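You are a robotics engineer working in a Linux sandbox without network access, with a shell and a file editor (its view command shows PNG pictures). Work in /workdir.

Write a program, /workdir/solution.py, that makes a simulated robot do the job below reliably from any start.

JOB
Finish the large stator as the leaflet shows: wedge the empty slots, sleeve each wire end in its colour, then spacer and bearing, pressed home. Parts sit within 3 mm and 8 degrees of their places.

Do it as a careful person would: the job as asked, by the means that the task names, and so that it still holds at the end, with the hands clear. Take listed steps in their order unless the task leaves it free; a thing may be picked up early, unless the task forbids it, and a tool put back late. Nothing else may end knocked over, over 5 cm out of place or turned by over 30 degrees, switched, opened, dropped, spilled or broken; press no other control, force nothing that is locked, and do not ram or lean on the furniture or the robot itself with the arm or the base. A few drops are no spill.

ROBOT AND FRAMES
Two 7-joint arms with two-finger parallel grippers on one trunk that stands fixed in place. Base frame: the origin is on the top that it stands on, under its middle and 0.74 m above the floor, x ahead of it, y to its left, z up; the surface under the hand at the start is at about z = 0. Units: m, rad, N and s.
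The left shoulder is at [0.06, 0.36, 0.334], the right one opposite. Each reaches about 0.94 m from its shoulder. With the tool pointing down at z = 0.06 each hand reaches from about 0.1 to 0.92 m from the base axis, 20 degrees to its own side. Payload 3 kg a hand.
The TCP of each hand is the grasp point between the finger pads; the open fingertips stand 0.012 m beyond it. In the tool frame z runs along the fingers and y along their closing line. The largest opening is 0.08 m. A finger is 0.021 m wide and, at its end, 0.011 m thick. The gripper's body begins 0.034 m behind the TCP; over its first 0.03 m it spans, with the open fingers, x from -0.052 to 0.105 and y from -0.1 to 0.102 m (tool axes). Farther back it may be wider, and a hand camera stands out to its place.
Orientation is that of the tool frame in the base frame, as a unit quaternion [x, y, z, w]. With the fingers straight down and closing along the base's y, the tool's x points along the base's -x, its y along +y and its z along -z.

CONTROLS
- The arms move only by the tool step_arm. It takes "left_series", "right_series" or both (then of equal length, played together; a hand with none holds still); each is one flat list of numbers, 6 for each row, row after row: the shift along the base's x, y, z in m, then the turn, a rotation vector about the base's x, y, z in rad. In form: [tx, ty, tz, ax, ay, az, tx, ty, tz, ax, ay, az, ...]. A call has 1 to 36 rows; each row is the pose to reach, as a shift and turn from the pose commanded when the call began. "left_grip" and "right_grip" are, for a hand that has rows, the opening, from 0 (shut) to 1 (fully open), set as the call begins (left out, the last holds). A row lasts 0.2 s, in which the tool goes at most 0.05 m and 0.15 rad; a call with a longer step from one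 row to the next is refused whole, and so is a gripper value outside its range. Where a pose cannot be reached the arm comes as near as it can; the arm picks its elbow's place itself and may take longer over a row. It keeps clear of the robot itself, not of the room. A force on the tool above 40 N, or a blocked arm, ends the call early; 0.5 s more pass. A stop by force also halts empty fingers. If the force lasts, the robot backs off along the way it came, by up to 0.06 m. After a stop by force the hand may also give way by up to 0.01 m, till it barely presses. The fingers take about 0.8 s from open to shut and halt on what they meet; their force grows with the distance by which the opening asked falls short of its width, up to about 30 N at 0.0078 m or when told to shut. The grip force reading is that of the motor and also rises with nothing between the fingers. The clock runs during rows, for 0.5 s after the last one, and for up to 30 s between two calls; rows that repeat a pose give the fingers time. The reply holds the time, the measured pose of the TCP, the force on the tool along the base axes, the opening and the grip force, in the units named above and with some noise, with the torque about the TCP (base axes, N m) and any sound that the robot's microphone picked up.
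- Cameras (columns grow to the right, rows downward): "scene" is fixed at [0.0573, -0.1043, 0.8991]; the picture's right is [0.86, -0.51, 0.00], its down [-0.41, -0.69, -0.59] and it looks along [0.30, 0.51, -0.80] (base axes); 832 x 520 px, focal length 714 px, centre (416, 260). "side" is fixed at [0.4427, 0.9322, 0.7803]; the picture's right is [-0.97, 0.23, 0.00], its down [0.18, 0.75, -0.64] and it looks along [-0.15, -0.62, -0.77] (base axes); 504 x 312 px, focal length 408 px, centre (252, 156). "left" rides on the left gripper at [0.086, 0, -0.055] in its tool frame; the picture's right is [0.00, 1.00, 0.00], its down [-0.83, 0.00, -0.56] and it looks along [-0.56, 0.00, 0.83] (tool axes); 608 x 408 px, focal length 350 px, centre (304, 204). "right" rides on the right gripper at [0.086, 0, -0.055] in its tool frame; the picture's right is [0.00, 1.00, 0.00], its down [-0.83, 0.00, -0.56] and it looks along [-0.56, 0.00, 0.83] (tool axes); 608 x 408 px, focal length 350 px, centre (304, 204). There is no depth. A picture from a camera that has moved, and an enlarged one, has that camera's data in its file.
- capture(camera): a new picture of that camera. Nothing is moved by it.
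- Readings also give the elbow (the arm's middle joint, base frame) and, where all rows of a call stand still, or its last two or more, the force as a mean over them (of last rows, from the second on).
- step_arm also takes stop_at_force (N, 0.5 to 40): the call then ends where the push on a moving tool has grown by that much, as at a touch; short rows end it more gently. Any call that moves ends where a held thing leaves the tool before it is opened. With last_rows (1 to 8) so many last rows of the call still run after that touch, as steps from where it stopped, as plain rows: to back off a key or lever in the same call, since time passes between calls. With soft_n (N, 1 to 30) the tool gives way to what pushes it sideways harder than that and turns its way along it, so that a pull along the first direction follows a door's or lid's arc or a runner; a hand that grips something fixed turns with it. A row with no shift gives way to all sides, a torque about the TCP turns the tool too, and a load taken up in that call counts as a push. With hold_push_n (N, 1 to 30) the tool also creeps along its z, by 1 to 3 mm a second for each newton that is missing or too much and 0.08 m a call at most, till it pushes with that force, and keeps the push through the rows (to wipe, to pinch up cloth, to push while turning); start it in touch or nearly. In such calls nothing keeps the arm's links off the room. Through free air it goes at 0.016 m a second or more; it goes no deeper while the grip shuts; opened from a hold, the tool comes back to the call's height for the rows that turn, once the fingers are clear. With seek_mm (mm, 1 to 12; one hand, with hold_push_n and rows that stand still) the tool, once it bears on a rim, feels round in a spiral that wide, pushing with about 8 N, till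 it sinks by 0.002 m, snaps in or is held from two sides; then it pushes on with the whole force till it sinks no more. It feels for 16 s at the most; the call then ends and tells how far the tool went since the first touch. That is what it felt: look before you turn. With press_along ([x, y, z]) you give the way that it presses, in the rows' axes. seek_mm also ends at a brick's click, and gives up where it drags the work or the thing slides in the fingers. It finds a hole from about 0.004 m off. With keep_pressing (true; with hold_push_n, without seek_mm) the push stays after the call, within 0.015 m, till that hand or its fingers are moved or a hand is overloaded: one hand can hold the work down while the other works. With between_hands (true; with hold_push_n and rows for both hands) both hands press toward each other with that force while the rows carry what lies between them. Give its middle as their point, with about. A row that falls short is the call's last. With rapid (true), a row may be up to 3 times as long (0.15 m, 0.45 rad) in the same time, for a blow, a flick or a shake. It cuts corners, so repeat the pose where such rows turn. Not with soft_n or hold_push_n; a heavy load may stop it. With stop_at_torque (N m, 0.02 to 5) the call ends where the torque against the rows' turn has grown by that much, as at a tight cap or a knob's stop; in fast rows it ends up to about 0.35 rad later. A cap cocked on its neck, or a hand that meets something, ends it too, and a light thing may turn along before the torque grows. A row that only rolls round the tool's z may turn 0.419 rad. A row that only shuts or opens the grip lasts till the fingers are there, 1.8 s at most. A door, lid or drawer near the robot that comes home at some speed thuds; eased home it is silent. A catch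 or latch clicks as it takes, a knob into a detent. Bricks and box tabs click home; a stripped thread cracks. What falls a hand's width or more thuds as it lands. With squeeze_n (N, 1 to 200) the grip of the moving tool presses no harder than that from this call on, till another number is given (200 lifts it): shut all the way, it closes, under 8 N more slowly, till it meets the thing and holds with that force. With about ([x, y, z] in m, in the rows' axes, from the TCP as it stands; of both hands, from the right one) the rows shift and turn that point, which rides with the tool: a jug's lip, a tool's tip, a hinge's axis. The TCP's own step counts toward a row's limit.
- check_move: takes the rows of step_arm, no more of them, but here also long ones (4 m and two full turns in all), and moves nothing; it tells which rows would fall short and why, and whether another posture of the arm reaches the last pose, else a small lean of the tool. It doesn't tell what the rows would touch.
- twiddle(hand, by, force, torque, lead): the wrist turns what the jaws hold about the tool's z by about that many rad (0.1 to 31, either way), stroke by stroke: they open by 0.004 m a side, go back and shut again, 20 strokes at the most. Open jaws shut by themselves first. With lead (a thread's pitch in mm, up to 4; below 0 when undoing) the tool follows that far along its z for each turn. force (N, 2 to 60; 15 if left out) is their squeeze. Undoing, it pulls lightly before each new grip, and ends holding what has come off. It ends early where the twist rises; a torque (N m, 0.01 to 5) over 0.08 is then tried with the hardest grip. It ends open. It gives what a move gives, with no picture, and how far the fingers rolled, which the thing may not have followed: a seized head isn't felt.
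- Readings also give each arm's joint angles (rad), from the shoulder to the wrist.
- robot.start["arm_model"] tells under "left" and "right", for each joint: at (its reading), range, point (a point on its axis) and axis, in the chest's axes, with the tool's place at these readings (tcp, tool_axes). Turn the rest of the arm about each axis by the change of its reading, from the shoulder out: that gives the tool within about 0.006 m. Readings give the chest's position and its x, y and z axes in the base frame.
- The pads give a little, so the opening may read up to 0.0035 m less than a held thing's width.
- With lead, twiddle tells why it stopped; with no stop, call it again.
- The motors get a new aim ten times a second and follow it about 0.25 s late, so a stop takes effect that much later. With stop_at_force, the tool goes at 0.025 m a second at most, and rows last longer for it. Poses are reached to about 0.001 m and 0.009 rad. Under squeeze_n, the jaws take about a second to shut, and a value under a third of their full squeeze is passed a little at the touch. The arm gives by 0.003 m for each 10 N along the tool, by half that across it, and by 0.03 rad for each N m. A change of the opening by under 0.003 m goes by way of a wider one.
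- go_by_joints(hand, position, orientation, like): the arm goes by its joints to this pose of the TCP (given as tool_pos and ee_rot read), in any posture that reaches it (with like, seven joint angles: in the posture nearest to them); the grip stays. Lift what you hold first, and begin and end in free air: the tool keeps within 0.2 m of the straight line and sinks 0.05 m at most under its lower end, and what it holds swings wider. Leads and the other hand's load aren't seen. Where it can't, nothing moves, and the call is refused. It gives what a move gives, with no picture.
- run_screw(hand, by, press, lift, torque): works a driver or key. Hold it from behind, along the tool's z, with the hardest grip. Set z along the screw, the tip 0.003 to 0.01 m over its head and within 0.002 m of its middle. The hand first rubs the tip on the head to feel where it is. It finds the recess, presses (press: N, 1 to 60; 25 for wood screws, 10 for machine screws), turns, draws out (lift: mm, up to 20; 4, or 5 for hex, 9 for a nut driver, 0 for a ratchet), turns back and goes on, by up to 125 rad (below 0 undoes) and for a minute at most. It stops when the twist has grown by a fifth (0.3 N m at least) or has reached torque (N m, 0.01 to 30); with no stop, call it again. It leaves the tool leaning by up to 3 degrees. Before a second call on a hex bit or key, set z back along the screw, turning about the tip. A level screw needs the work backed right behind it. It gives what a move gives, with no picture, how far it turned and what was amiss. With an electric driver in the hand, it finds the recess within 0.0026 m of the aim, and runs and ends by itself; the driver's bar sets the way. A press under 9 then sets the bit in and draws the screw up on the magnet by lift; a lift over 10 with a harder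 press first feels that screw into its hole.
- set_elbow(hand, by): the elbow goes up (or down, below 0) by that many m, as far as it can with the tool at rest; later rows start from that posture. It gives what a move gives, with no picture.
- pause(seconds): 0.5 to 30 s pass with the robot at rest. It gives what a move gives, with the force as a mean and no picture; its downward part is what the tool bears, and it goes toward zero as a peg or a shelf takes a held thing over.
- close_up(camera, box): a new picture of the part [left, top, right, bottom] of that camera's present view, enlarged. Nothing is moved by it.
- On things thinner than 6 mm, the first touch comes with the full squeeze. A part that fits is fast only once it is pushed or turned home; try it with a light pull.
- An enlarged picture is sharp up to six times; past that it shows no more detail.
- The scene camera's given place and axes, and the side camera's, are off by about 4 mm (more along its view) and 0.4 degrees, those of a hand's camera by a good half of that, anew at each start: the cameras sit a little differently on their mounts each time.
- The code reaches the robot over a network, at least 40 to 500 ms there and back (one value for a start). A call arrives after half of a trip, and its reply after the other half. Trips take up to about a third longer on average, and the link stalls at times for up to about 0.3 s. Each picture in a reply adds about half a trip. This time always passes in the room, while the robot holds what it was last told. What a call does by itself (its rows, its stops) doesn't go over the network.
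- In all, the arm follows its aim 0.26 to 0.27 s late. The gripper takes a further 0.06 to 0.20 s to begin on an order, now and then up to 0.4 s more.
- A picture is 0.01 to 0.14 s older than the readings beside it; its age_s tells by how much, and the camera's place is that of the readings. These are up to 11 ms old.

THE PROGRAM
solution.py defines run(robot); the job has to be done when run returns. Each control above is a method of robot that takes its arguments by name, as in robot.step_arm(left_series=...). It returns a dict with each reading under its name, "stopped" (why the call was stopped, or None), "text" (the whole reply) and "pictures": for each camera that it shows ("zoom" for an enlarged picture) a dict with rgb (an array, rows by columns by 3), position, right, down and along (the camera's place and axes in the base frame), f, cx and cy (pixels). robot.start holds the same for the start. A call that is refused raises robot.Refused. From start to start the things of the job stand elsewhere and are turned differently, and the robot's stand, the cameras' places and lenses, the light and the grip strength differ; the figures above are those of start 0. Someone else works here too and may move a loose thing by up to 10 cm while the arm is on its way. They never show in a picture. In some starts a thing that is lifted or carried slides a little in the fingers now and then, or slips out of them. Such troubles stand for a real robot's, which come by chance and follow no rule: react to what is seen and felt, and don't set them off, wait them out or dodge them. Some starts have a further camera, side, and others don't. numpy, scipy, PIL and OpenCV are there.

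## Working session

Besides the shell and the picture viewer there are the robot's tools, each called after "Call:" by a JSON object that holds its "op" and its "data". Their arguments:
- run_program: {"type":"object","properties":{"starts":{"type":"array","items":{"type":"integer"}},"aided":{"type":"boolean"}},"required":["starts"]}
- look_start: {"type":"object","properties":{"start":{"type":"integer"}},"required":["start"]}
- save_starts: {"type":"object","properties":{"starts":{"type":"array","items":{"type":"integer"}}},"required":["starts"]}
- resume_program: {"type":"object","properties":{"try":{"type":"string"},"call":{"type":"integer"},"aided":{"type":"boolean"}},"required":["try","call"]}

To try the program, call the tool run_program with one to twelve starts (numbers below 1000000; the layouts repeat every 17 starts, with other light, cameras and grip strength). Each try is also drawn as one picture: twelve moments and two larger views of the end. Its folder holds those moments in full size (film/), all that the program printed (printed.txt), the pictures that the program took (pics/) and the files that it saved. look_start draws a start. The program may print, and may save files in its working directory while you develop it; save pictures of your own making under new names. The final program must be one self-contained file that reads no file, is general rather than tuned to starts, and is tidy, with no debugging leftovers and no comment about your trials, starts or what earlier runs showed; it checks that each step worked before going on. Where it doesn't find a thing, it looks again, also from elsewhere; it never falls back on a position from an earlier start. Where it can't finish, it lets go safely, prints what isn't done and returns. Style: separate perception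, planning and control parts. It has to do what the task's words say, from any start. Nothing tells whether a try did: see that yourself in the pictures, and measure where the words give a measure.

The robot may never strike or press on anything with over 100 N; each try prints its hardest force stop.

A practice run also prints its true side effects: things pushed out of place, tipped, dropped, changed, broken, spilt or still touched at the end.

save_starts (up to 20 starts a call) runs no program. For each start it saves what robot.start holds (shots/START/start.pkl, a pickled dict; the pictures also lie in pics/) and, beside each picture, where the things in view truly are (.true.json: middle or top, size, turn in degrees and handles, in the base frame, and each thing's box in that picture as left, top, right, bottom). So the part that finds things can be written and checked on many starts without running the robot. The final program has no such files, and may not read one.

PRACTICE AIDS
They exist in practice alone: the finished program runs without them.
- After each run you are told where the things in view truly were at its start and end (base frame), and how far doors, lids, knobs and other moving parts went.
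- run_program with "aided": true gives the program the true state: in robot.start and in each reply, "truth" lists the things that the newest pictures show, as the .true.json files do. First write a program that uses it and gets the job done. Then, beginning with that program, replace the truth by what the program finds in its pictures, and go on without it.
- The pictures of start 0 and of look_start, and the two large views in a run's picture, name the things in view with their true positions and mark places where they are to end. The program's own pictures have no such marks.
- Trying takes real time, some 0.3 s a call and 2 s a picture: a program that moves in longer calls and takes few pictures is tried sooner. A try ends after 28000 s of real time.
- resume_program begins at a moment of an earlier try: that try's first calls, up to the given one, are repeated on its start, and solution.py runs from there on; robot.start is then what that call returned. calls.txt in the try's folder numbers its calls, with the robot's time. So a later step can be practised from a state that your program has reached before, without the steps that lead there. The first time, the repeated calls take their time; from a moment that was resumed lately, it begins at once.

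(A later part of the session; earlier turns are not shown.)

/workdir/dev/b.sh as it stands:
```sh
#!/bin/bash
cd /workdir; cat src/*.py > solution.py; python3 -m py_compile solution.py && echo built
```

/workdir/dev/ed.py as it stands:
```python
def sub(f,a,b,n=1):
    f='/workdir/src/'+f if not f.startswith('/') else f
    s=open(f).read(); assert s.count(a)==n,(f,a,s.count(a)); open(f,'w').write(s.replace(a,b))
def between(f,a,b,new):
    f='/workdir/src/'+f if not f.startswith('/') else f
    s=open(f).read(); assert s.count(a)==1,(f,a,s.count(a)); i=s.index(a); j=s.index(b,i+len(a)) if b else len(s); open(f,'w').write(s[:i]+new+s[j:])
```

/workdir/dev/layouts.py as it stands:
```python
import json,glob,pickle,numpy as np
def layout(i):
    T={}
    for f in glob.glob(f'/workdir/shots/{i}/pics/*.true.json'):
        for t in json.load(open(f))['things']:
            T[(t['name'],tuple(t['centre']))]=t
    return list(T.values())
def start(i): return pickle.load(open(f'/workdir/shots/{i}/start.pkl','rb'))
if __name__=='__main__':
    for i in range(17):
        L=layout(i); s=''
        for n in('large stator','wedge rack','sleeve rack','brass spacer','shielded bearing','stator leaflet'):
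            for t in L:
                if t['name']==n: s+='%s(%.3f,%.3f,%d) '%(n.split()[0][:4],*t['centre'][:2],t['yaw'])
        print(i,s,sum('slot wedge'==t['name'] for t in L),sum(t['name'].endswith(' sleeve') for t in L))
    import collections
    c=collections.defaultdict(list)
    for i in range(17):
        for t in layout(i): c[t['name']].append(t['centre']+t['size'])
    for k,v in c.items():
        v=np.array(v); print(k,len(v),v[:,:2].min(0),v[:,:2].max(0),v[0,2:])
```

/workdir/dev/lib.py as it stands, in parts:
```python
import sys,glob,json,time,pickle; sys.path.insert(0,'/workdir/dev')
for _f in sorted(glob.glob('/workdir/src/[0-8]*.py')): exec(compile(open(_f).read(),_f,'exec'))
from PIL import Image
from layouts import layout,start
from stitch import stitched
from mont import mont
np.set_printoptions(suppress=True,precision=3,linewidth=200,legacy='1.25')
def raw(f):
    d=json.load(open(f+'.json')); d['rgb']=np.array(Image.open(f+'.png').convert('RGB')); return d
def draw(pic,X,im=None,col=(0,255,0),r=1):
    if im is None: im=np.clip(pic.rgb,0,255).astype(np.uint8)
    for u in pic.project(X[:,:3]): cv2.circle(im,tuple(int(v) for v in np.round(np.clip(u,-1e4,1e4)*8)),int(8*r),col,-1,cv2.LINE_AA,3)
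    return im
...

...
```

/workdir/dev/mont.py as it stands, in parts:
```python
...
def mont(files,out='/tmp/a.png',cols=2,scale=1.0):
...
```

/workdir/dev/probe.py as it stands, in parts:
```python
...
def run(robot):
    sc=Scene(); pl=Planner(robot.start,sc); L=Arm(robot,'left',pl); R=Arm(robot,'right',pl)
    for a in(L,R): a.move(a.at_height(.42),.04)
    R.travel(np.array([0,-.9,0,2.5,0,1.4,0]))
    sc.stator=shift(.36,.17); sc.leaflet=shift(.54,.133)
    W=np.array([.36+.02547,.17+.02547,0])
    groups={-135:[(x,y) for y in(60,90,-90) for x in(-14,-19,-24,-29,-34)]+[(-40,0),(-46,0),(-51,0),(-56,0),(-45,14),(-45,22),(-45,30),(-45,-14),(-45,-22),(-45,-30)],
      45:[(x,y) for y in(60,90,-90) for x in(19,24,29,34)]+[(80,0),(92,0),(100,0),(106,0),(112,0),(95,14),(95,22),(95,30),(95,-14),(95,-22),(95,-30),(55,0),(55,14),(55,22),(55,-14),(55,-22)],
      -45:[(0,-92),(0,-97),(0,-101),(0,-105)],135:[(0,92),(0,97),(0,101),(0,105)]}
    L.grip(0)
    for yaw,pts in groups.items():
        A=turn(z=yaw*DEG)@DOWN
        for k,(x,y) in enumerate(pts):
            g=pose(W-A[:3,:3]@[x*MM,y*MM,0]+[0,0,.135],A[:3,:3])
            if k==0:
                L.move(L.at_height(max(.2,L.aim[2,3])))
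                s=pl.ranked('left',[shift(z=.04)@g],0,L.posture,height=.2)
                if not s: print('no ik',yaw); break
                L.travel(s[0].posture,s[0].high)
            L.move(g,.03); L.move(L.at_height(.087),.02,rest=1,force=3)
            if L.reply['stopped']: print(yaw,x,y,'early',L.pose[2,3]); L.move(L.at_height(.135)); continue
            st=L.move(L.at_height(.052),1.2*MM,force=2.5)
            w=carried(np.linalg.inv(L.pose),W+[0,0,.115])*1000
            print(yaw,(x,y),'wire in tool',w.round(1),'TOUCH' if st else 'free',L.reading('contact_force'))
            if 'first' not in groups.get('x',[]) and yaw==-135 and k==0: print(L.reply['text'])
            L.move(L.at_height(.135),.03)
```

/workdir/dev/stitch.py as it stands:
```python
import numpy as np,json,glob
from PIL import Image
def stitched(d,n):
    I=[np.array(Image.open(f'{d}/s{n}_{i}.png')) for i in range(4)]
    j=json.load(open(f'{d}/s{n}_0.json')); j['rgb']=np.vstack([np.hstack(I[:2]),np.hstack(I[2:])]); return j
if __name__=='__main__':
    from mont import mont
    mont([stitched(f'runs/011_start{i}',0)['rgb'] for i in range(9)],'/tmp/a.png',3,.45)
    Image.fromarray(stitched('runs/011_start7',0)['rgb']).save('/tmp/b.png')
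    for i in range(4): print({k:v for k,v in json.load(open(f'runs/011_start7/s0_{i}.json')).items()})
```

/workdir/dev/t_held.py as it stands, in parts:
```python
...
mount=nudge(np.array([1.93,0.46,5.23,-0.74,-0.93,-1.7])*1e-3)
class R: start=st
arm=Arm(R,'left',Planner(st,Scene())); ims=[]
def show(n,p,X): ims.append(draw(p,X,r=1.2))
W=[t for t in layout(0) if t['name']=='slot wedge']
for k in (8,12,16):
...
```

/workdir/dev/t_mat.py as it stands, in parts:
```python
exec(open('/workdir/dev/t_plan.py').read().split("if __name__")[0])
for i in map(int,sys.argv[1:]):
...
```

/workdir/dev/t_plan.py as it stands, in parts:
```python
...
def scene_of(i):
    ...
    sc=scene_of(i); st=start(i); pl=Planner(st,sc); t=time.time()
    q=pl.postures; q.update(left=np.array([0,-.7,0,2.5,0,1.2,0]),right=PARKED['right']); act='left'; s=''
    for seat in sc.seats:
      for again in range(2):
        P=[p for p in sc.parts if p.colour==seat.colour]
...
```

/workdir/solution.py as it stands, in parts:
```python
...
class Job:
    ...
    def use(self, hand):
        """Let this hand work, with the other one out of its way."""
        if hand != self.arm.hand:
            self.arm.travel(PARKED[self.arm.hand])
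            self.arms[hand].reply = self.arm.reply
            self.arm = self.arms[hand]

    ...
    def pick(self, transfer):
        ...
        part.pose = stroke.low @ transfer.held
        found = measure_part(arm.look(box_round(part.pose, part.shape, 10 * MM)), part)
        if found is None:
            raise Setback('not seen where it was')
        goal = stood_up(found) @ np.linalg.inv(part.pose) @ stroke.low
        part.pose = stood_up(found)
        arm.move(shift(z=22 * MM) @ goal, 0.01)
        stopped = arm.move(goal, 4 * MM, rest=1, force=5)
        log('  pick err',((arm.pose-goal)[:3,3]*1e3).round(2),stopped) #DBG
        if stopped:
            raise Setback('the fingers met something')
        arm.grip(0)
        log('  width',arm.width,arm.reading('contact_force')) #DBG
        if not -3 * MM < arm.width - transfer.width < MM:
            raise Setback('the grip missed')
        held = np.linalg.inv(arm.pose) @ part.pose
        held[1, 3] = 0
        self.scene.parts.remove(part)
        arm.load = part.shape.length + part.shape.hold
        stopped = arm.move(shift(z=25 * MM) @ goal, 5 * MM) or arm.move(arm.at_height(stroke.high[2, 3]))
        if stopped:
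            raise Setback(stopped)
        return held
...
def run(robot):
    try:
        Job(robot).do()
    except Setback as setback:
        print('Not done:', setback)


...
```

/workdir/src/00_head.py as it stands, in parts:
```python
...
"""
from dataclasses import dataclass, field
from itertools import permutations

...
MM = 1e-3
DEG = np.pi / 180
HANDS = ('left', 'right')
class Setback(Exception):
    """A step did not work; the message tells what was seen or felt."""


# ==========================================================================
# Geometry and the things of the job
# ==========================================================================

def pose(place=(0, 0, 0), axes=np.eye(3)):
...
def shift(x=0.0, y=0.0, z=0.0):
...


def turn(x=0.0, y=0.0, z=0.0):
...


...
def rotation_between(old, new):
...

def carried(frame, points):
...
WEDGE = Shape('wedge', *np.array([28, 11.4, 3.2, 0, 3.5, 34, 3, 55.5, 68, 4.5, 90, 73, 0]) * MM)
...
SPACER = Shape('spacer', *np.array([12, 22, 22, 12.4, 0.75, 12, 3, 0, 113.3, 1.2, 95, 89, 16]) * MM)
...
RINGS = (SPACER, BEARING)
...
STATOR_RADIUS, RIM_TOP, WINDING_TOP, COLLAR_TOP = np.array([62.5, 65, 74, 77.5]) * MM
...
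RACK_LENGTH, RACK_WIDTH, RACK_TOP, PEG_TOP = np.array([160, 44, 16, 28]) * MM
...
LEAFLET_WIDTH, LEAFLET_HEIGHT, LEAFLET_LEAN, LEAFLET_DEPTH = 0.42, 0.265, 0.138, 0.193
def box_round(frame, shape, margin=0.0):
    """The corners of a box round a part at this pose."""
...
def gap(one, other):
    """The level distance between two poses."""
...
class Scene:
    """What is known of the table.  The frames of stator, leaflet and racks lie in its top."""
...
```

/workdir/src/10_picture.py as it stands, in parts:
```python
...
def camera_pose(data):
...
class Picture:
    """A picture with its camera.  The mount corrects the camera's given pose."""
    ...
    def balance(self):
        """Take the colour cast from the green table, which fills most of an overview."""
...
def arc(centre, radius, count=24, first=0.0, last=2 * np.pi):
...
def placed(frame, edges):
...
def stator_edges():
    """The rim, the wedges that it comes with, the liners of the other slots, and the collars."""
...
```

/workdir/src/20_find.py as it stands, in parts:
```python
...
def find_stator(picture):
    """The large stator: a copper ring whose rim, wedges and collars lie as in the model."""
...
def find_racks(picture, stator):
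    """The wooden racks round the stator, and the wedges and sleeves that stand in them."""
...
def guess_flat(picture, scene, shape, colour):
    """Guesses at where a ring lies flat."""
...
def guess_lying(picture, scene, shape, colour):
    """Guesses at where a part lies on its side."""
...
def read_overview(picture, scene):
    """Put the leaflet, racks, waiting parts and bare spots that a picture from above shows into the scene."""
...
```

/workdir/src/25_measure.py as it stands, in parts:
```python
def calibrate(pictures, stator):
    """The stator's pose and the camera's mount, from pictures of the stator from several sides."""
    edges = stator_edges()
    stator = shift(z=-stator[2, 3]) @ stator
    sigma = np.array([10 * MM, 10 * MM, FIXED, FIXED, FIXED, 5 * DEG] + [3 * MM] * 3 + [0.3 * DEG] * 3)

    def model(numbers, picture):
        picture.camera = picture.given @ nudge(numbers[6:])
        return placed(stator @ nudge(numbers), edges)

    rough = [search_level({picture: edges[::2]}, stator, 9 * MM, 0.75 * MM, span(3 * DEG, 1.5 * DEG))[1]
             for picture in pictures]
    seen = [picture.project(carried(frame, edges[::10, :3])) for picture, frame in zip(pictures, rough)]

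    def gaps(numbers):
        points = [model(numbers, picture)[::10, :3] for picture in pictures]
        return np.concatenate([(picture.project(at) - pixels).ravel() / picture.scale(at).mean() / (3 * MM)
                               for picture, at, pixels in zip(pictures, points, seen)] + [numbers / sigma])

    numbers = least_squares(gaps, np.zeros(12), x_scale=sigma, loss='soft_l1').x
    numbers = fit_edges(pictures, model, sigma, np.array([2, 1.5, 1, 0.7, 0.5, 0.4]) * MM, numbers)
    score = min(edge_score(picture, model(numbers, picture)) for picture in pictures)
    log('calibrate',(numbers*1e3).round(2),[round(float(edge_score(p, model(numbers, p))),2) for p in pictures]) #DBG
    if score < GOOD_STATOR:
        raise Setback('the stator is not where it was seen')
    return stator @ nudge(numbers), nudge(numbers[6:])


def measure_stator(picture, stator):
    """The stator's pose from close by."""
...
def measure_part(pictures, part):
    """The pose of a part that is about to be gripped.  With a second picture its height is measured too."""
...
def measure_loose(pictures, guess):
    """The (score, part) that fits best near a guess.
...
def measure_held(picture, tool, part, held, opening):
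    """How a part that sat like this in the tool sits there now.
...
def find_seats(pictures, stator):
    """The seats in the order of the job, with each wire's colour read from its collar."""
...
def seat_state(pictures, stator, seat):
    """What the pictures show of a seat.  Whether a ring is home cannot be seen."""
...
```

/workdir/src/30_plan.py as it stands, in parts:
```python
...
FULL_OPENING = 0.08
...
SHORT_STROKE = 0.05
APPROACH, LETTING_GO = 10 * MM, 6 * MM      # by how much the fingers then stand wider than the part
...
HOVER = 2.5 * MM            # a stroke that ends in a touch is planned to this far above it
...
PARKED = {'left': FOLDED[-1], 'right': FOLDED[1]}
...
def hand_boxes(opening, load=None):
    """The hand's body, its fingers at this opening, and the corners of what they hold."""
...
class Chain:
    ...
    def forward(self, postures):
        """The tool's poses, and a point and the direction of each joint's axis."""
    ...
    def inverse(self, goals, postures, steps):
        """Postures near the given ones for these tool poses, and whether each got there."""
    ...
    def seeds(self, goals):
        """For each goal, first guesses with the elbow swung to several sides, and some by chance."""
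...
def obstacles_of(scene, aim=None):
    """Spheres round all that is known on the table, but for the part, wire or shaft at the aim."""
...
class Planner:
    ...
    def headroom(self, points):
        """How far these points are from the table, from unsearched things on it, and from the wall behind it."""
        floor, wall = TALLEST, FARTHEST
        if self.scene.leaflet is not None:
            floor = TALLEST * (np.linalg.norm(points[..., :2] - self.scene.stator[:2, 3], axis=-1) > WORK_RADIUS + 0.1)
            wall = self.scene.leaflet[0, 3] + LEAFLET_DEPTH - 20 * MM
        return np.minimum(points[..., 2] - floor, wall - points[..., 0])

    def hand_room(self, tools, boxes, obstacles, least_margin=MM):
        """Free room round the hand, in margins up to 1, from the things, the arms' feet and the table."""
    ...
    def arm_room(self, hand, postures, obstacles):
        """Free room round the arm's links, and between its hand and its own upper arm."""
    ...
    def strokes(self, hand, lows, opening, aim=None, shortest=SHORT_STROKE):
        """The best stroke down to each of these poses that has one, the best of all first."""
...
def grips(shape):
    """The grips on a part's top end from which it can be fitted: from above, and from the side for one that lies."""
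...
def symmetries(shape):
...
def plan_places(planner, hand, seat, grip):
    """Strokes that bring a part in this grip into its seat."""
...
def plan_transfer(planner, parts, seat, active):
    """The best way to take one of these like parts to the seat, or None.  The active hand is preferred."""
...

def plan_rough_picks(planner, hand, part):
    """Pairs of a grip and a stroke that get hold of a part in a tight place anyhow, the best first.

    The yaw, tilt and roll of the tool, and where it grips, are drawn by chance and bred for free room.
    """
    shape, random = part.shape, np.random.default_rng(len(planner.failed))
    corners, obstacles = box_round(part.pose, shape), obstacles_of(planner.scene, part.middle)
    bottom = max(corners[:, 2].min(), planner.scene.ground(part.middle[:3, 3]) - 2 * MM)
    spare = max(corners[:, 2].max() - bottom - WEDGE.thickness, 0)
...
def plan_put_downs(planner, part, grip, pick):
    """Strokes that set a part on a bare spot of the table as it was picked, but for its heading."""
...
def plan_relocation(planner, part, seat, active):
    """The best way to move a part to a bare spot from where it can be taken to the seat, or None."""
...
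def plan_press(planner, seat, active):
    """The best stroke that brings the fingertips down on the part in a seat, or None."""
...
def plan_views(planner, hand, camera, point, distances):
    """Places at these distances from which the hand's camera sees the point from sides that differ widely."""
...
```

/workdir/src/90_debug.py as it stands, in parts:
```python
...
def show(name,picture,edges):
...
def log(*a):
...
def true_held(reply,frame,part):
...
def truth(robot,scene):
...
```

```bash
cd /workdir; cat > src/40_control.py <<'E'
# ==========================================================================
# Control: one arm with its gripper and camera
# ==========================================================================

GUARD = 8.0      # a way down ends at this force


def floats(values):
    return [float(value) for value in np.ravel(values)]


class Arm:
    def __init__(self, robot, hand, planner):
        self.robot, self.hand, self.planner = robot, hand, planner
        self.reply = robot.start
        self.aim = self.pose
        self.load, self.gripped = None, 0.0      # the held part's corners in the tool frame, and the opening on it
        self.mount, self.cast = None, np.zeros(2)
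        self.view = robot.start['pictures'][hand]
        self.view_size = np.array(self.view['rgb'].shape[1::-1])
        self.camera = np.linalg.inv(pose(self.pose[:3, 3], planner.chains[hand].tool[:3, :3])) @ camera_pose(self.view)

    def reading(self, name):
        return np.array(self.reply[f'{self.hand}_{name}'])

    @property
    def pose(self):
        return pose(self.reading('tool_pos'), Rotation.from_quat(self.reading('ee_rot')).as_matrix())

    @property
    def posture(self):
        return self.reading('joint angles')

    @property
    def width(self):
        return float(self.reading('width'))

    def note(self, reply, goal):
        """Take in the reply to a move towards the goal.  Returns why it stopped early, or None."""
        self.reply = reply
        self.planner.postures[self.hand] = self.posture
        stopped = reply['stopped'] or ('out of reach' if 'out of reach' in reply['text'] else None)
        self.aim = self.pose if stopped else goal
        if stopped and 'changed' not in stopped: log('  STOP',stopped,self.pose[:3,3],goal[:3,3]) #DBG
        if self.load is not None and (self.width < self.gripped / 2 or 'left the tool' in reply['text']):
            self.load = None
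            raise Slip('the part slipped out of the fingers')
        return stopped

    def travel(self, posture, goal=None):
        """Go through free air to this posture, or to the tool pose that it stands for."""
        route = self.planner.route(self.hand, self.posture, posture, hand_boxes(self.width, self.load))
        if route is None:
            log('  no route',self.hand,self.posture.tolist(),posture.round(3).tolist()) #DBG
            raise Setback('there is no clear way for the arm')
        for stop in route:
            self.hop(stop, goal if stop is route[-1] else None)

    def hop(self, posture, goal=None):
        """Go straight to a posture by the joints.

        Close to the robot's own body that is refused: such a hop is halved, and its last bit goes by rows.
        """
        tool = self.planner.chains[self.hand].forward(posture[None])[0][0] if goal is None else goal
        try:
            stopped = self.note(self.robot.go_by_joints(
                hand=self.hand, position=floats(tool[:3, 3]), like=floats(posture),
                orientation=floats(Rotation.from_matrix(tool[:3, :3]).as_quat())), tool)
        except self.robot.Refused:
            log('  refused',self.posture,posture) #DBG
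            if np.abs(posture - self.posture).max() > 0.4 and np.linalg.norm(tool - self.aim) > 0.15:
                self.hop((self.posture + posture) / 2)
                return self.hop(posture, goal)
            stopped = self.move(tool) if self.reaches(tool) else 'out of reach'
        if np.abs(self.posture-posture).max()>.15: log('  other posture',self.posture,posture) #DBG
        if stopped:
            raise Setback(f'the arm did not get there ({stopped})')

    def rows(self, goal, step):
        """Rows of step_arm for a straight line from the commanded pose to the goal."""
        move, twist = goal[:3, 3] - self.aim[:3, 3], rotation_between(self.aim, goal)
        count = int(np.clip(np.ceil(max(np.linalg.norm(move) / step, np.linalg.norm(twist) / 0.1)), 1, 33))
        return np.linspace(0, 1, count + 1)[1:, None] * np.r_[move, twist]

    def reaches(self, goal):
        reply = self.robot.check_move(**{f'{self.hand}_series': floats(self.rows(goal, 0.02))})
        if reply.get(f'{self.hand} hand would fall short'): log('  short',self.pose[:3,3],goal[:3,3],self.posture,reply['text']) #DBG
        return not reply.get(f'{self.hand} hand would fall short')

    def move(self, goal, step=0.02, rest=0, opening=None, force=None):
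        """Move in a straight line, then rest for some rows.  Returns why it stopped early, or None."""
        rows = self.rows(goal, step)
        order = {f'{self.hand}_series': floats(np.vstack([rows] + [rows[-1]] * rest))}
        if opening is not None:
            order[f'{self.hand}_grip'] = float(min(opening / FULL_OPENING, 1))
        if force is not None:
            order['stop_at_force'] = force
        return self.note(self.robot.step_arm(**order), goal)

    def glide(self, goal):
        """Move through what should be free air, feeling for things in the way, and come to rest."""
        stopped = self.move(goal, 5 * MM, rest=2, force=GUARD)
        if stopped:
            raise Setback(f'something is in the way ({stopped})')

    def rise(self, height):
        """Go straight up to this height, slowly at first."""
        for z, step in ((min(self.aim[2, 3] + 25 * MM, height), 5 * MM), (height, 0.02)):
            if z > self.aim[2, 3] + MM:
                self.move(shift(z=z - self.aim[2, 3]) @ self.aim, step)

    def grip(self, opening):
        """Set the fingers to this opening, and wait for them and the arm to come to rest."""
        self.move(self.aim, rest=1, opening=opening)

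    def let_go(self, opening):
        self.load = None
        self.grip(opening)

    def picture(self, data):
        return Picture(data, np.eye(4) if self.mount is None else self.mount, self.cast)

    def close_up(self, corner, size):
        box = np.round(np.r_[corner, corner + size]).astype(int).tolist()
        self.last=self.robot.close_up(camera=self.hand, box=box); return self.last['pictures']['zoom'] #DBG
        return self.robot.close_up(camera=self.hand, box=box)['pictures']['zoom']

    def look(self, points):
        """A picture enlarged as far as it still holds these points."""
        local = carried(np.linalg.inv(self.pose @ self.camera), np.array(points))
        pixels = [self.view['cx'], self.view['cy']] + self.view['f'] * local[:, :2] / np.maximum(local[:, 2:], 0.01)
        size = self.view_size * np.clip((np.ptp(pixels, axis=0) / self.view_size).max(), 0.2, 1)
        middle = (pixels.min(0) + pixels.max(0)) / 2
        return self.picture(self.close_up(np.clip(middle - size / 2, 0, self.view_size - size), size))

    def overview(self):
        """The camera's whole view at twice its size, from four enlarged quarters."""
        half = self.view_size // 2
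        quarters = [[self.close_up(half * (column, row), half) for column in (0, 1)] for row in (0, 1)]
        rgb = np.vstack([np.hstack([quarter['rgb'] for quarter in row]) for row in quarters])
        picture = self.picture(dict(quarters[0][0], rgb=rgb))
        picture.balance()
        self.cast = picture.cast
        return picture

    def tool_in(self, picture):
        """Where the tool stood when its camera took the picture."""
        return picture.given @ np.linalg.inv(self.camera)


E
cat > src/50_job.py <<'E'
# ==========================================================================
# The job
# ==========================================================================

CLEAR_HEIGHT = 0.42
SURVEY_PLACES = ((0.385, 0.25, 0.55), (0.385, 0.48, 0.45), (0.385, 0.05, 0.45), (0.45, 0.28, 0.42))      # of the camera
TOUCH, PUSH, PRESS = 3.5, 7.0, 18.0
PROBES = np.array([(0, 0), (0, 0), (1, 0), (-1, 0), (0, 1), (0, -1), (2, 0), (-2, 0), (1, 0), (-1, 0)]) * 1.2 * MM
COSTLY = 13.0      # a part is rather moved to a bare spot first than taken to its seat by a plan that costs more
MOST_TRIES, MOST_SETBACKS = 8, 20


class Job:
    def __init__(self, robot):
        self.robot, self.scene = robot, Scene()
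        self.planner = Planner(robot.start, self.scene)
        self.arms = {hand: Arm(robot, hand, self.planner) for hand in HANDS}
        self.arm = self.arms['right']
        self.stroke = self.transfer = None      # those under way
        self.tries = Counter()

    # Getting about

    def use(self, hand):
        """Let this hand work, with the other one out of its way."""
        if hand != self.arm.hand:
            self.arm.travel(PARKED[self.arm.hand])
            self.arms[hand].reply = self.arm.reply
            self.arm = self.arms[hand]
        if self.arm.mount is None and self.scene.seats:
            self.study_stator()

    def approach(self, stroke):
        """Go to the top of a stroke, and make sure that the arm can go down it."""
        self.stroke = stroke
        self.arm.travel(stroke.posture, stroke.high)
        if not self.arm.reaches(stroke.low):
            raise Setback('the place is out of reach')

    def withdraw(self):
        """Go back up the stroke that is under way."""
        stroke, self.stroke = self.stroke, None
        if stroke is not None:
            self.arm.rise(stroke.high[2, 3])

    def visit(self, views):
        """Go to one view after another with open fingers, leaving out those that the arm doesn't get to."""
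        for view in views:
            try:
                self.arm.travel(view.posture, view.high)
            except Setback:
                continue
            self.arm.grip(FULL_OPENING)
            yield view

    # Looking

    def overviews(self):
        """Pictures of the table from above, from one place after another."""
        self.use('left')
        for place in SURVEY_PLACES:
            tool = pose(place, [[0, 1, 0], [1, 0, 0], [0, 0, -1]]) @ np.linalg.inv(self.arm.camera)
            for _ in self.visit(self.planner.strokes('left', [tool], FULL_OPENING, shortest=0)):
                yield self.arm.overview()

    def pictures_of(self, points, distances):
        """Close pictures of these points from several sides."""
        views = plan_views(self.planner, self.arm.hand, self.arm.camera, points.mean(0), distances)
        return [self.arm.look(points) for _ in self.visit(views)]

    def stator_outline(self):
        return carried(self.scene.stator, arc((0, 0, RIM_TOP), STATOR_RADIUS + 12 * MM)[:, :3])

    def survey(self):
        """Find the stator, the things round it, and how far the job has come."""
        scene = self.scene
        for picture in self.overviews():
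            show('survey',picture,np.zeros((0,6))) #DBG
            stator = find_stator(picture)
            if stator is not None:
                scene.stator = stator
                read_overview(picture, scene)
                self.study_stator()
                picture.camera = picture.given @ self.arm.mount
                read_overview(picture, scene)
                log('survey',[(p.colour,p.pose[:2,3].round(3)) for p in scene.parts],len(scene.spots),'spots') #DBG
                return
        raise Setback('the stator is not found')

    def study_stator(self):
        """Look at the stator from all sides: that gives its pose, the camera's mount, and the state of the seats."""
        scene = self.scene
        pictures = self.pictures_of(self.stator_outline(), (0.33, 0.21, 0.21, 0.21))
        if len(pictures) < 2:
            raise Setback('the arm gets to no place from where to see the stator')
        scene.stator, self.arm.mount = calibrate(pictures, scene.stator)
        for p in pictures: show('calib',p,placed(self.scene.stator,stator_edges())) #DBG
        if not scene.seats:
            scene.seats = order_seats(self.planner, find_seats(pictures, scene.stator))
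        for seat in scene.seats:
            if seat.shape not in RINGS or seat.state != 'home':
                seat.state = seat_state(pictures, scene.stator, seat)

    def sight_stator(self):
        """Measure the stator anew from where the hand is.  Returns the picture."""
        picture = self.arm.look(self.stator_outline())
        self.scene.stator = measure_stator(picture, self.scene.stator)
        return picture

    def sight_held(self, part, held):
        """Measure anew how a part sits in the fingers."""
        arm = self.arm
        picture = arm.look(box_round(arm.pose @ held, part.shape, 10 * MM))
        held = measure_held(picture, arm.tool_in(picture), part, held, arm.width)
        true_held(arm.last,arm.tool_in(picture)@held,part) #DBG
        return held

    def search(self, seat):
        """Find a part for the seat, wherever it stands or lies."""
        scene, shape = self.scene, seat.shape
        for picture in self.overviews():
            show('search',picture,np.zeros((0,6))) #DBG
            racks, parts = find_racks(picture, scene.stator)
            scene.racks += [rack for rack in racks if all(gap(rack, known) > RACK_WIDTH / 2 for known in scene.racks)]
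            parts = [part for part in parts if part.colour == seat.colour]
            if parts:
                return parts
            guesses = guess_lying(picture, scene, shape, seat.colour)
            guesses += guess_flat(picture, scene, shape, seat.colour) if shape in RINGS else []
            guesses = [guess for guess in guesses if gap(guess.middle, scene.stator) > 8 * MM]
            zooms = [self.arm.look(box_round(guess.pose, shape, 15 * MM)) for guess in guesses]
            ranked = sorted(((*measure_loose([zoom], guess), zoom) for zoom, guess in zip(zooms, guesses)),
                            key=lambda entry: -entry[0])
            for _, guess, zoom in [entry for entry in ranked if entry[0] > 0.2][:3]:
                pictures = self.pictures_of(box_round(guess.pose, shape, 20 * MM), (0.23, 0.23))
                score, part = measure_loose([zoom] + pictures, guess)
                if score > 0.33:
                    truth(self.robot,scene) #DBG
                    return [part]
        truth(self.robot,scene) #DBG
        raise Setback('no part for it is found')

    # Handling

    def take(self, transfer):
        """Pick the part up.  Returns how it sits in the tool."""
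        self.use(transfer.pick.hand)
        arm, part, grip, stroke = self.arm, transfer.part, transfer.grip, transfer.pick
        arm.grip(grip.width + APPROACH)
        self.approach(stroke)
        goal = shift(z=-grip.hover) @ stroke.low
        planned = part.pose = goal @ grip.held
        arm.glide(shift(z=SHORT_STROKE) @ stroke.low)
        pictures = [arm.look(box_round(part.pose, part.shape, 10 * MM))]
        part.pose = measure_part(pictures, part)
        goal = pose(part.pose[:3, 3]) @ turn(z=rotation_between(planned, part.pose)[2]) @ pose(-planned[:3, 3]) @ goal
        arm.glide(shift(z=22 * MM) @ goal)
        stopped = ( #DBG
        arm.move(shift(z=-grip.hover) @ goal, MM if grip.hover else 3 * MM, rest=2, force=TOUCH if grip.hover else 5.0)
        ) #DBG
        log('  pick err',((arm.pose-goal)[:3,3]*1e3).round(2),bool(stopped),arm.reading('contact_force')) #DBG
        if arm.pose[2, 3] > goal[2, 3] + 3 * MM:
            raise Setback('the fingers met something')
        pictures.append(arm.look(box_round(part.pose, part.shape, 6 * MM)))
        part.pose = measure_part(pictures, part)
        arm.grip(0)
        log('  width',arm.width,arm.reading('contact_force')) #DBG
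        if not max(grip.width - 3 * MM, 0.8 * MM) < arm.width < grip.width + MM + grip.hover:
            arm.grip(grip.width + APPROACH)
            raise Setback('the grip missed')
        seen = np.linalg.inv(arm.pose) @ part.pose      # the pads centre and square it, but for its swing
        held = pose(seen[:3, 3] * [1, 0, 1]) @ turn(y=rotation_between(grip.held, seen)[1]) @ pose(axes=grip.held[:3, :3])
        log('  held0',((held-grip.held)[:3,3]*1e3).round(2),(rotation_between(grip.held,held)/DEG).round(1)) #DBG
        self.scene.parts.remove(part)
        self.transfer, arm.load, arm.gripped = transfer, box_round(held, part.shape, 4 * MM), arm.width
        self.withdraw()
        maybe_drop(self,part) #DBG
        return held

    def put_down(self, stroke):
        """Lower the held part till it touches, and let it go."""
        arm = self.arm
        self.approach(stroke)
        arm.glide(shift(z=20 * MM) @ stroke.low)
        arm.move(shift(z=-10 * MM) @ stroke.low, 1.5 * MM, force=TOUCH)
        log('  put err',((arm.pose-stroke.low)[:3,3]*1e3).round(2)) #DBG
        arm.let_go(self.transfer.grip.width + APPROACH)
        self.withdraw()

    def tool_at(self, seat, top, held, probe=(0, 0)):
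        """The tool's pose, on the stroke under way, that has the part's top at this height over its seat."""
        heading = symmetries(seat.shape)[self.stroke.index]
        return seat.pose(self.scene.stator, top) @ heading @ shift(*probe) @ np.linalg.inv(held)

    def feel_in(self, seat, part, held, probe):
        """Lower the part into its seat, this far off the aim.  Returns whether the seat has caught it, and how it is held."""
        arm, shape = self.arm, seat.shape
        over = shape.entry + shape.length

        def foot():
            entry = seat.pose(self.scene.stator, shape.entry)
            return carried(np.linalg.inv(entry) @ arm.pose @ held, np.array([0, 0, -shape.length]))

        stopped = (arm.move(self.tool_at(seat, over + 3 * MM, held, probe), 3 * MM, rest=1, force=TOUCH)
                   or arm.move(self.tool_at(seat, over - 4 * MM, held, probe), 0.7 * MM, force=TOUCH))
        log('  entry',probe*1e3,(foot()*1e3).round(2),bool(stopped),arm.reading('contact_force')) #DBG
        if not stopped or (shape not in RINGS and foot()[2] < -1.5 * MM):
            arm.move(self.tool_at(seat, shape.release, held, probe), 1.5 * MM, rest=1, force=PUSH)
            log('  down',(foot()*1e3).round(2),bool(arm.reply['stopped']),arm.reading('contact_force')) #DBG
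        if foot()[2] > -shape.caught:
            return False, held
        held = self.sight_held(part, held)
        log('  foot',(foot()*1e3).round(2)) #DBG
        return foot()[2] < -shape.caught and np.linalg.norm(foot()[:2]) < 3 * MM, held

    def insert(self, seat, transfer, held):
        """Bring the held part into its seat, and let it go there."""
        arm, part, grip, shape = self.arm, transfer.part, transfer.grip, seat.shape
        self.approach(transfer.place)
        for probe in PROBES:
            tool = self.tool_at(seat, shape.entry + shape.length + 15 * MM, held)
            too_low = RIM_TOP + 70 * MM - (tool @ arm.camera)[2, 3]
            arm.glide(shift(z=max(min(too_low, self.stroke.high[2, 3] - tool[2, 3]), 0)) @ tool)
            self.sight_stator()
            held = self.sight_held(part, held)
            caught = False
            if np.linalg.norm(rotation_between(grip.held, held)) < 7 * DEG:
                caught, held = self.feel_in(seat, part, held, probe)
            if caught:
                arm.let_go(grip.width + LETTING_GO)
                self.withdraw()
                return
            arm.rise(self.tool_at(seat, shape.entry + shape.length + 8 * MM, held)[2, 3])
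            if np.linalg.norm(rotation_between(grip.held, held)) >= 7 * DEG:
                self.withdraw()
                grip = replace(grip, held=held)
                places = plan_places(self.planner, arm.hand, seat, grip)
                if not places:
                    raise Setback('the part has swung too far in the fingers')
                self.approach(places[0])
        raise Setback('the part does not go in')

    def press(self, seat):
        """Press the part home with the fingertips, and feel where it then stands."""
        stroke, shape = plan_press(self.planner, seat, self.arm.hand), seat.shape
        if stroke is None:
            raise Setback('neither hand can press there')
        planned = np.linalg.inv(self.scene.stator) @ shift(z=-HOVER) @ stroke.low
        self.use(stroke.hand)
        arm = self.arm
        arm.grip(shape.straddle)
        self.approach(stroke)
        above = shift(z=shape.entry + shape.length - shape.home + 3 * MM)
        arm.glide(above @ self.scene.stator @ planned)
        self.sight_stator()
        home = self.scene.stator @ planned
        arm.glide(above @ home)
        stopped = arm.move(shift(z=-9 * MM) @ home, 1.2 * MM, force=PRESS)
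        proud = arm.pose[2, 3] - home[2, 3]
        log('press',seat,round(proud*1e3,2),bool(stopped),'snap' in arm.reply['text'],'tilt',round(np.arcsin(home[2,0])/DEG)) #DBG
        if not stopped or abs(proud) > 2.5 * MM:
            raise Setback(f'pressed, the fingertips stand {proud / MM:.1f} mm above its home')
        seat.state = 'home'
        self.withdraw()

    # The order of things

    def advance(self, seat):
        """Do the next step for this seat: press its part home, fit it, or first move it to a better place."""
        scene = self.scene
        if seat.state == 'on':
            return self.press(seat)
        if seat.shape in RINGS and self.tries[seat] > 2:      # look at it closely this time
            scene.parts = [part for part in scene.parts if part.colour != seat.colour]
        if not any(part.colour == seat.colour for part in scene.parts):
            scene.parts += self.search(seat)
        parts = [part for part in scene.parts if part.colour == seat.colour]
        transfer = plan_transfer(self.planner, parts, seat, self.arm.hand)
        if transfer is None or transfer.cost > COSTLY:
            relocation = plan_relocation(self.planner, parts[0], seat, self.arm.hand)
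            if relocation is not None:
                log_plan('RELOCATE',seat,relocation,self) #DBG
                self.take(relocation)
                return self.put_down(relocation.place)
        if transfer is None:
            raise Setback('neither hand can bring the part there')
        log_plan('',seat,transfer,self) #DBG
        self.insert(seat, transfer, self.take(transfer))
        self.arm.grip(self.arm.width + APPROACH)
        seat.state = 'on' if seat.shape in RINGS else seat_state([self.sight_stator()], scene.stator, seat)
        if seat.state == 'empty':
            raise Setback('the part is not seen in its seat')

    def back_off(self):
        """Get the hand clear, and lay down what it holds: on a bare spot, or else where it came from."""
        self.withdraw()
        if self.arm.load is not None:
            transfer = self.transfer
            puts = plan_put_downs(self.planner, transfer.part, transfer.grip, transfer.pick)
            self.put_down(puts[0] if puts else transfer.pick)

    def next_seat(self):
        """The first seat that is not done and still has tries left.  The bearing waits for the spacer."""
        for seat in self.scene.seats:
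            if seat.state != 'home' and self.tries[seat] < MOST_TRIES:
                return seat
            if seat.state != 'home' and seat.shape is SPACER:
                break
        return None

    def work(self):
        """Take stock, then fill the seats in their order, till a look at the stator shows nothing more to do."""
        self.back_off()
        self.survey()
        while self.next_seat() is not None:
            while (seat := self.next_seat()) is not None:
                self.tries[seat] += 1
                self.advance(seat)
            self.study_stator()

    def do(self):
        for arm in self.arms.values():
            arm.rise(CLEAR_HEIGHT)
        for _ in range(MOST_SETBACKS):
            try:
                self.work()
                break
            except (Setback, self.robot.Refused) as setback:
                print(f'{self.next_seat() or "Taking stock"}: {setback}')
                log('SETBACK',self.next_seat(),setback,'t',self.arm.reply['time'],'tcp',self.arm.pose[:3,3],'w',self.arm.width) #DBG
                show('setback',self.arm.picture(self.robot.capture(camera=self.arm.hand)['pictures'][self.arm.hand]),np.zeros((0,6))) #DBG
                if self.stroke is not None and not isinstance(setback, Slip):
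                    self.planner.failed.append(self.stroke)
        try:
            self.back_off()
            self.arm.travel(PARKED[self.arm.hand])
        except (Setback, self.robot.Refused) as setback:
            print(f'Clearing the hands: {setback}')

    def undone(self):
        return [str(seat) for seat in self.scene.seats if seat.state != 'home'] if self.scene.seats else ['everything']


def run(robot):
    job = Job(robot)
    job.do()
    print('Not done: ' + ', '.join(job.undone()) if job.undone() else 'The stator is finished.')
    log('END',job.undone(),'t',job.arm.reply['time']) #DBG


E
cat > /tmp/e4.py <<'E'
exec(open('/workdir/dev/ed.py').read())
sub('00_head.py','from dataclasses import dataclass, field\n','from collections import Counter\nfrom dataclasses import dataclass, field, replace\n')
sub('00_head.py','''what was seen or felt."""

''','''what was seen or felt."""


class Slip(Setback):
    """The held part has left the fingers."""

''')
sub('30_plan.py','def plan_rough_picks(','''def order_seats(planner, seats):
    """The seats with the slots that are hardest for a grip from the side first: a fallen wedge gets the easiest."""
    def ease(seat):
        return -min((grip.cost + stroke.cost for hand in HANDS for grip in grips(WEDGE) if grip.hover
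                     for stroke in plan_places(planner, hand, seat, grip)[:1]), default=np.inf)

    slots = [seat for seat in seats if seat.shape is WEDGE]
    return sorted(slots, key=ease) + seats[len(slots):]


def plan_rough_picks(''')
sub('/workdir/dev/t_plan.py',"act='left'; s=''","act='left'; sc.seats.insert(2,sc.seats.pop(0)); sc.seats=order_seats(pl,sc.seats); s=str([round(x.angle/DEG) for x in sc.seats[:4]])")
sub('/workdir/dev/t_plan.py',"    for seat in sc.seats:\n","""    class R: start=st
    cam=Arm(R,'left',pl).camera; s+=' S'+''.join(str(len(pl.strokes('left',[pose(p,[[0,1,0],[1,0,0],[0,0,-1]])@np.linalg.inv(cam)],.08,shortest=0))) for p in SURVEY_PLACES)
    for seat in sc.seats:
""")
E
python3 /tmp/e4.py
cat >> src/90_debug.py <<'E'
def log_plan(tag,seat,t,job):
    log(tag,seat,t.pick.hand,round(t.cost,2),'tilt',round(np.arcsin(t.pick.low[2,0])/DEG),round(np.arcsin(t.place.low[2,0])/DEG),'w',round(t.grip.width*1e3),'side' if t.grip.hover else '','t',job.arm.reply['time'])
def maybe_drop(job,part): pass
E
(OMP_NUM_THREADS=1 python3 dev/t_plan.py 0 1 2 3 4 5 6 7 > /tmp/p1.txt 2>&1 &  OMP_NUM_THREADS=1 python3 dev/t_plan.py 8 9 10 11 12 13 14 15 16 > /tmp/p2.txt 2>&1; wait); cat /tmp/p1.txt /tmp/p2.txt
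```

```text
0 [0, 180, 270, 90] S1111 whi:L0 0.4 11 whi:L18 3.6 11 whi:L12t 2.1 11 whi:L12 1.9 11 bla:L0 1.1 11 red:L12 1.9 11 yel:L12 1.9 11 blu:L0 1.2 11 bra:L18 1.5 11 pl12 0.4 ste:L12 1.5 11 pl12 0.4 29s
1 [0, 180, 270, 90] S1110 whi:L12 1.6 11 whi:L18 4.1 11 whi:L18t 3.1 11 whi:L40 3.2 11 bla:L0 0.5 11 red:L6 1.4 11 yel:L12 1.5 11 blu:L0 0.7 11 bra:L12 1.9 11 pl12 0.1 ste:L40 4.1 11 pl6 0.6 37s
2 [0, 180, 270, 90] S1110 whi:L0 0.9 11 whi:L18 3.8 11 whi:L18t 2.3 11 whi:L30 2.3 11 bla:L0 1.1 11 red:L12 1.9 11 yel:L12 1.9 11 blu:L0 1.2 11 bra:L6 1.5 11 pl12 0.4 ste:L12 1.4 11 pl12 0.4 31s
3 [0, 180, 90, 270] S1110 park3 whi:R0t 4.0 11 whi:R-6t 1.3 11 whi:R-30 2.2 11 RELwhi:R43t 3.1 11 whi:R-0 0.6 11 bla:R0 0.3 11 red:R0 1.1 22 yel:R0 0.8 11 blu:R0 1.0 22 bra:R0 0.6 11 pr0 0.0 ste:R0 0.1 11 pr0 0.0 40s
4 [0, 180, 270, 90] S1111 whi:L12 1.4 11 whi:L18 4.4 11 whi:L18t 2.5 11 whi:L18t 2.0 11 bla:L40 4.0 11 park1 red:R23 5.8 12 yel:R0 0.3 22 blu:R-6 3.2 22 park1 bra:L12 4.1 11 pl12 0.4 ste:L6 1.4 11 pl12 0.4 45s
5 [0, 180, 90, 270] S1111 whi:L0 1.3 11 whi:L12 2.0 11 whi:L18t 2.4 11 whi:L30 2.7 11 bla:L0 0.3 11 red:L0 1.3 11 yel:L0 0.5 11 blu:L0 0.2 11 bra:L0 0.3 11 pl0 0.2 ste:L0 0.3 11 pl0 0.2 21s
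6 [0, 180, 90, 270] S1110 whi:L18 2.2 11 whi:L18t 2.8 11 whi:L18t 3.0 11 park3 whi:R0 2.9 11 bla:R0 0.8 11 red:R0 0.1 11 yel:R6 1.5 11 blu:R0 0.1 11 bra:R6 0.5 11 pr0 0.0 ste:R0 0.1 11 pr0 0.0 31s
7 [0, 90, 180, 270] S0000 park3 whi:R0 3.4 22 whi:R0 1.2 21 whi:R12 1.4 12 whi:R-30 2.7 22 bla:R0 1.4 22 red:R6 1.3 22 yel:R0 0.1 11 blu:R0 0.9 22 RELbra:R-29 6.0 11 bra:R-0 0.2 11 pr0 0.0 ste:R0 0.3 11 pr0 0.0 43s
8 [0, 180, 90, 270] S1111 whi:L30 2.5 11 park3 whi:R0 3.3 11 whi:R6 1.4 22 whi:R-18 1.7 12 bla:R0 0.2 11 red:R0 0.1 11 yel:R0 0.2 11 blu:R0 0.1 11 bra:R0 0.1 11 pr0 0.0 ste:R0 0.2 11 pr0 0.0 31s
9 [0, 180, 270, 90] S1111 whi:L0 1.2 11 whi:L18 3.9 11 whi:L30 2.3 12 whi:L30 3.0 11 bla:L12 1.3 11 red:L18 2.0 11 yel:L12 1.9 11 blu:L23 2.3 11 bra:L6 1.5 11 pl12 0.4 ste:L12 1.1 11 pl12 0.4 42s
10 [0, 180, 90, 270] S1111 whi:L0 0.8 11 whi:L12 1.6 11 whi:L12t 2.1 11 whi:L23 2.4 11 bla:L0 0.2 11 red:L0 1.2 11 yel:L0 0.4 11 blu:L0 0.1 11 park3 bra:R-12 3.6 11 pr0 0.0 ste:R0 0.1 11 pr0 0.0 22s
11 [0, 180, 90, 270] S1110 whi:L30 2.8 11 park3 whi:R0 3.3 11 whi:R0 1.1 11 whi:R6 1.2 12 bla:R12 1.6 11 red:R6 1.3 11 yel:R18 1.7 11 blu:R0 0.9 11 bra:R0 0.1 11 pr0 0.0 ste:R0 0.1 11 pr0 0.0 31s
12 [0, 180, 270, 90] S1110 whi:L0 1.3 11 whi:L12 3.2 11 whi:L18t 2.9 11 whi:L30 2.7 11 bla:L12 1.9 11 red:L18 2.2 11 yel:L12 1.8 11 blu:L23 2.4 11 RELbra:L5 3.9 11 bra:L6 0.9 11 pl6 0.5 ste:L12 4.8 22s pl6 0.5 66s
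13 [0, 180, 270, 90] S1110 whi:L18 1.9 11 whi:L18t 3.0 11 whi:L40 3.0 11 park3 whi:R0 2.9 11 bla:R0 0.1 11 red:R0 0.1 11 yel:R0 0.7 11 blu:R0 0.0 11 bra:R0 1.0 11 pr0 0.0 ste:R-18 2.1 12 pr0 0.1 33s
14 [0, 180, 270, 90] S1110 whi:L18 1.7 11 whi:L0t 6.3 12S whi:L12t 4.2 21 whi:L12 4.4 11 bla:L6 1.1 11 red:L18 1.6 11 yel:L12 1.9 11 blu:L18 1.7 11 bra:L23 2.2 11 pl12 0.4 ste:L12 1.1 11 pl12 0.4 43s
15 [0, 180, 90, 270] S1110 whi:L23 2.9 11 park3 whi:R0 3.4 11 whi:R0t 0.5 11 whi:R0 0.9 22 yel:R0 0.6 11 blu:R0 0.1 11 RELbra:R3 2.0 11 bra:R-0 0.1 11 pr0 0.0 ste:R0 0.1 11 pr0 0.0 45s
16 [0, 180, 90, 270] S0000 park3 whi:R-12 6.1 11 whi:R0t 0.2 11 whi:R-6t 1.4 11 whi:R-12t 1.2 22 bla:R0 0.7 11 red:R0 0.3 11 yel:R0 0.8 11 blu:R0 0.1 11 bra:R6 0.8 11 pr0 0.0 ste:R12 1.3 11 pr0 0.0 20s
```

```bash
cd /workdir; cat > /tmp/t.py <<'E'
exec(open('/workdir/dev/t_plan.py').read().split("if __name__")[0])
for i in (0,3,7,16):
    sc=scene_of(i); st=start(i); pl=Planner(st,sc)
    class R: start=st
    cam=Arm(R,'left',pl).camera; print(i,st['left_tool_pos'],st['left_ee_rot'],cam[:3,3],pl.chains['left'].axes[0],pl.chains['left'].points[0],sc.leaflet[:3,3])
    T=np.array([pose(p,[[0,1,0],[1,0,0],[0,0,-1]])@np.linalg.inv(cam) for p in SURVEY_PLACES+((.28,.28,.45),(.25,.25,.5))])
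    ob=obstacles_of(sc); print(pl.hand_room(T,hand_boxes(.08),ob),[len(pl.strokes('left',[t],.08,shortest=0)) for t in T])
    q,th=pl.chains['left'].inverse(T,pl.chains['left'].seeds(T)[:,0],40); print(th,pl.arm_room('left',q,ob),q[0])
E
python3 /tmp/t.py
```

```text
0 [0.3363, 0.4628, 0.3225] [0.0, 1.0, 0.0, 0.0] [ 0.085  0.    -0.054] [ 0.  0. -1.] [0.06  0.36  0.334] [0.545 0.365 0.   ]
[1. 1. 1. 1. 1. 1.] [1, 1, 1, 1, 1, 1]
[ True  True  True  True  True  True] [1. 1. 1. 1. 1. 1.] [ 0.25  -0.171 -0.031  1.91   0.127  1.983  0.237]
3 [0.4342, 0.4903, 0.3212] [0.0, 1.0, 0.0, 0.0] [ 0.086  0.    -0.054] [ 0.  0. -1.] [0.06  0.36  0.334] [0.483 0.081 0.   ]
[1. 1. 1. 1. 1. 1.] [1, 1, 1, 0, 1, 1]
[ True  True  True  True  True  True] [ 1.     1.     1.    -0.954  1.     1.   ] [ 0.249 -0.169 -0.031  1.91   0.128  1.984  0.237]
7 [0.3915, 0.5043, 0.3666] [0.0, 1.0, 0.0, 0.0] [ 0.086  0.    -0.054] [ 0.  0. -1.] [0.06  0.36  0.334] [0.428 0.139 0.   ]
[ 1.     1.     1.    -1.903  1.     1.   ] [0, 0, 0, 0, 1, 1]
[ True  True  True  True  True  True] [-0.628 -0.628 -0.628 -2.794  1.     1.   ] [ 0.25  -0.168 -0.031  1.908  0.128  1.986  0.237]
16 [0.3314, 0.3942, 0.3902] [0.0, 1.0, 0.0, 0.0] [ 0.085  0.    -0.055] [ 0.  0. -1.] [0.06  0.36  0.334] [0.4   0.101 0.   ]
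[ 1.     1.     1.    -4.105  1.     1.   ] [0, 0, 0, 0, 1, 1]
[ True  True  True  True  True  True] [-1.505 -1.505 -1.505 -3.672  1.     1.   ] [ 0.251 -0.17  -0.031  1.91   0.129  1.984  0.237]
```

```bash
cd /workdir; cat > /tmp/t.py <<'E'
exec(open('/workdir/dev/lib.py').read())
for i in range(17):
    print(i,[(t['name'][:14],t['centre'][:2],t['yaw']) for t in layout(i) if 'leaflet' in t['name']], max((t['centre'][0],t['name']) for t in layout(i)))
mont([np.array(start(i)['pictures']['scene']['rgb']) for i in (7,16)],'/tmp/a.png',2,.8)
E
python3 /tmp/t.py
```

```text
0 [('stator leaflet', [0.641, 0.367], -89.0), ('ceiling fan mo', [0.637, -0.28], -90.0)] (0.641, 'stator leaflet')
1 [('ceiling fan mo', [0.637, -0.18], -90.0)] (0.637, 'ceiling fan motor leaflet')
2 [('stator leaflet', [0.611, 0.42], -86.0), ('ceiling fan mo', [0.637, -0.28], -90.0)] (0.637, 'ceiling fan motor leaflet')
3 [('stator leaflet', [0.579, 0.084], -88.0)] (0.579, 'stator leaflet')
4 [('stator leaflet', [0.634, 0.37], -90.0)] (0.634, 'stator leaflet')
5 [('stator leaflet', [0.618, 0.196], -91.0)] (0.618, 'stator leaflet')
6 [('stator leaflet', [0.564, 0.139], -88.0)] (0.564, 'stator leaflet')
7 [('stator leaflet', [0.524, 0.142], -88.0)] (0.524, 'stator leaflet')
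8 [('stator leaflet', [0.636, 0.133], -90.0)] (0.636, 'stator leaflet')
9 [('stator leaflet', [0.629, 0.311], -90.0)] (0.629, 'stator leaflet')
10 [('stator leaflet', [0.632, 0.167], -86.0)] (0.632, 'stator leaflet')
11 [('stator leaflet', [0.578, 0.045], -86.0)] (0.578, 'stator leaflet')
12 [('ceiling fan mo', [0.637, -0.18], -90.0)] (0.637, 'ceiling fan motor leaflet')
13 [('stator leaflet', [0.556, 0.184], -94.0)] (0.556, 'stator leaflet')
14 [('stator leaflet', [0.553, 0.339], -85.0)] (0.553, 'stator leaflet')
15 [('stator leaflet', [0.566, 0.158], -81.0)] (0.566, 'stator leaflet')
16 [('stator leaflet', [0.497, 0.101], -90.0)] (0.497, 'stator leaflet')
```

View /tmp/a.png

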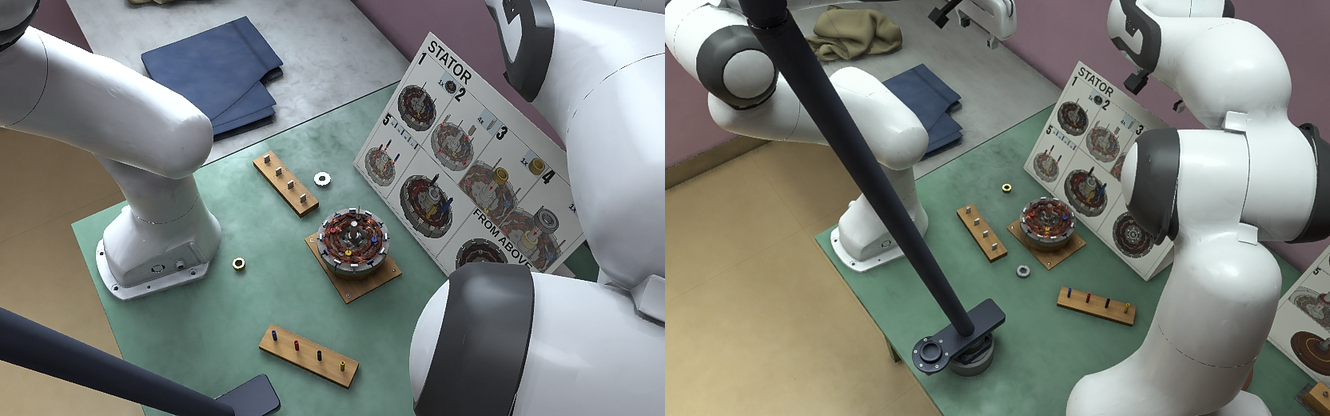

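```bash
cd /workdir; cat > /tmp/e5.py <<'E'
exec(open('/workdir/dev/ed.py').read())
sub('30_plan.py','wall = self.scene.leaflet[0, 3] + LEAFLET_DEPTH - 20 * MM','wall = max(wall, self.scene.leaflet[0, 3] + LEAFLET_DEPTH - 20 * MM)')
sub('50_job.py','(0.45, 0.28, 0.42))','(0.28, 0.28, 0.45))')
between('30_plan.py','    def ease(seat):','    slots = [','''    def ease(seat):
        costs = [(grip.hover, grip.cost + stroke.cost) for hand in HANDS for grip in grips(WEDGE)
                 for stroke in plan_places(planner, hand, seat, grip)[:1]]
        return [-min((cost for hover, cost in costs if hover == kind), default=np.inf) for kind in (HOVER, 0.0)]

''')
E
python3 /tmp/e5.py; dev/b.sh
```

```text
built
```

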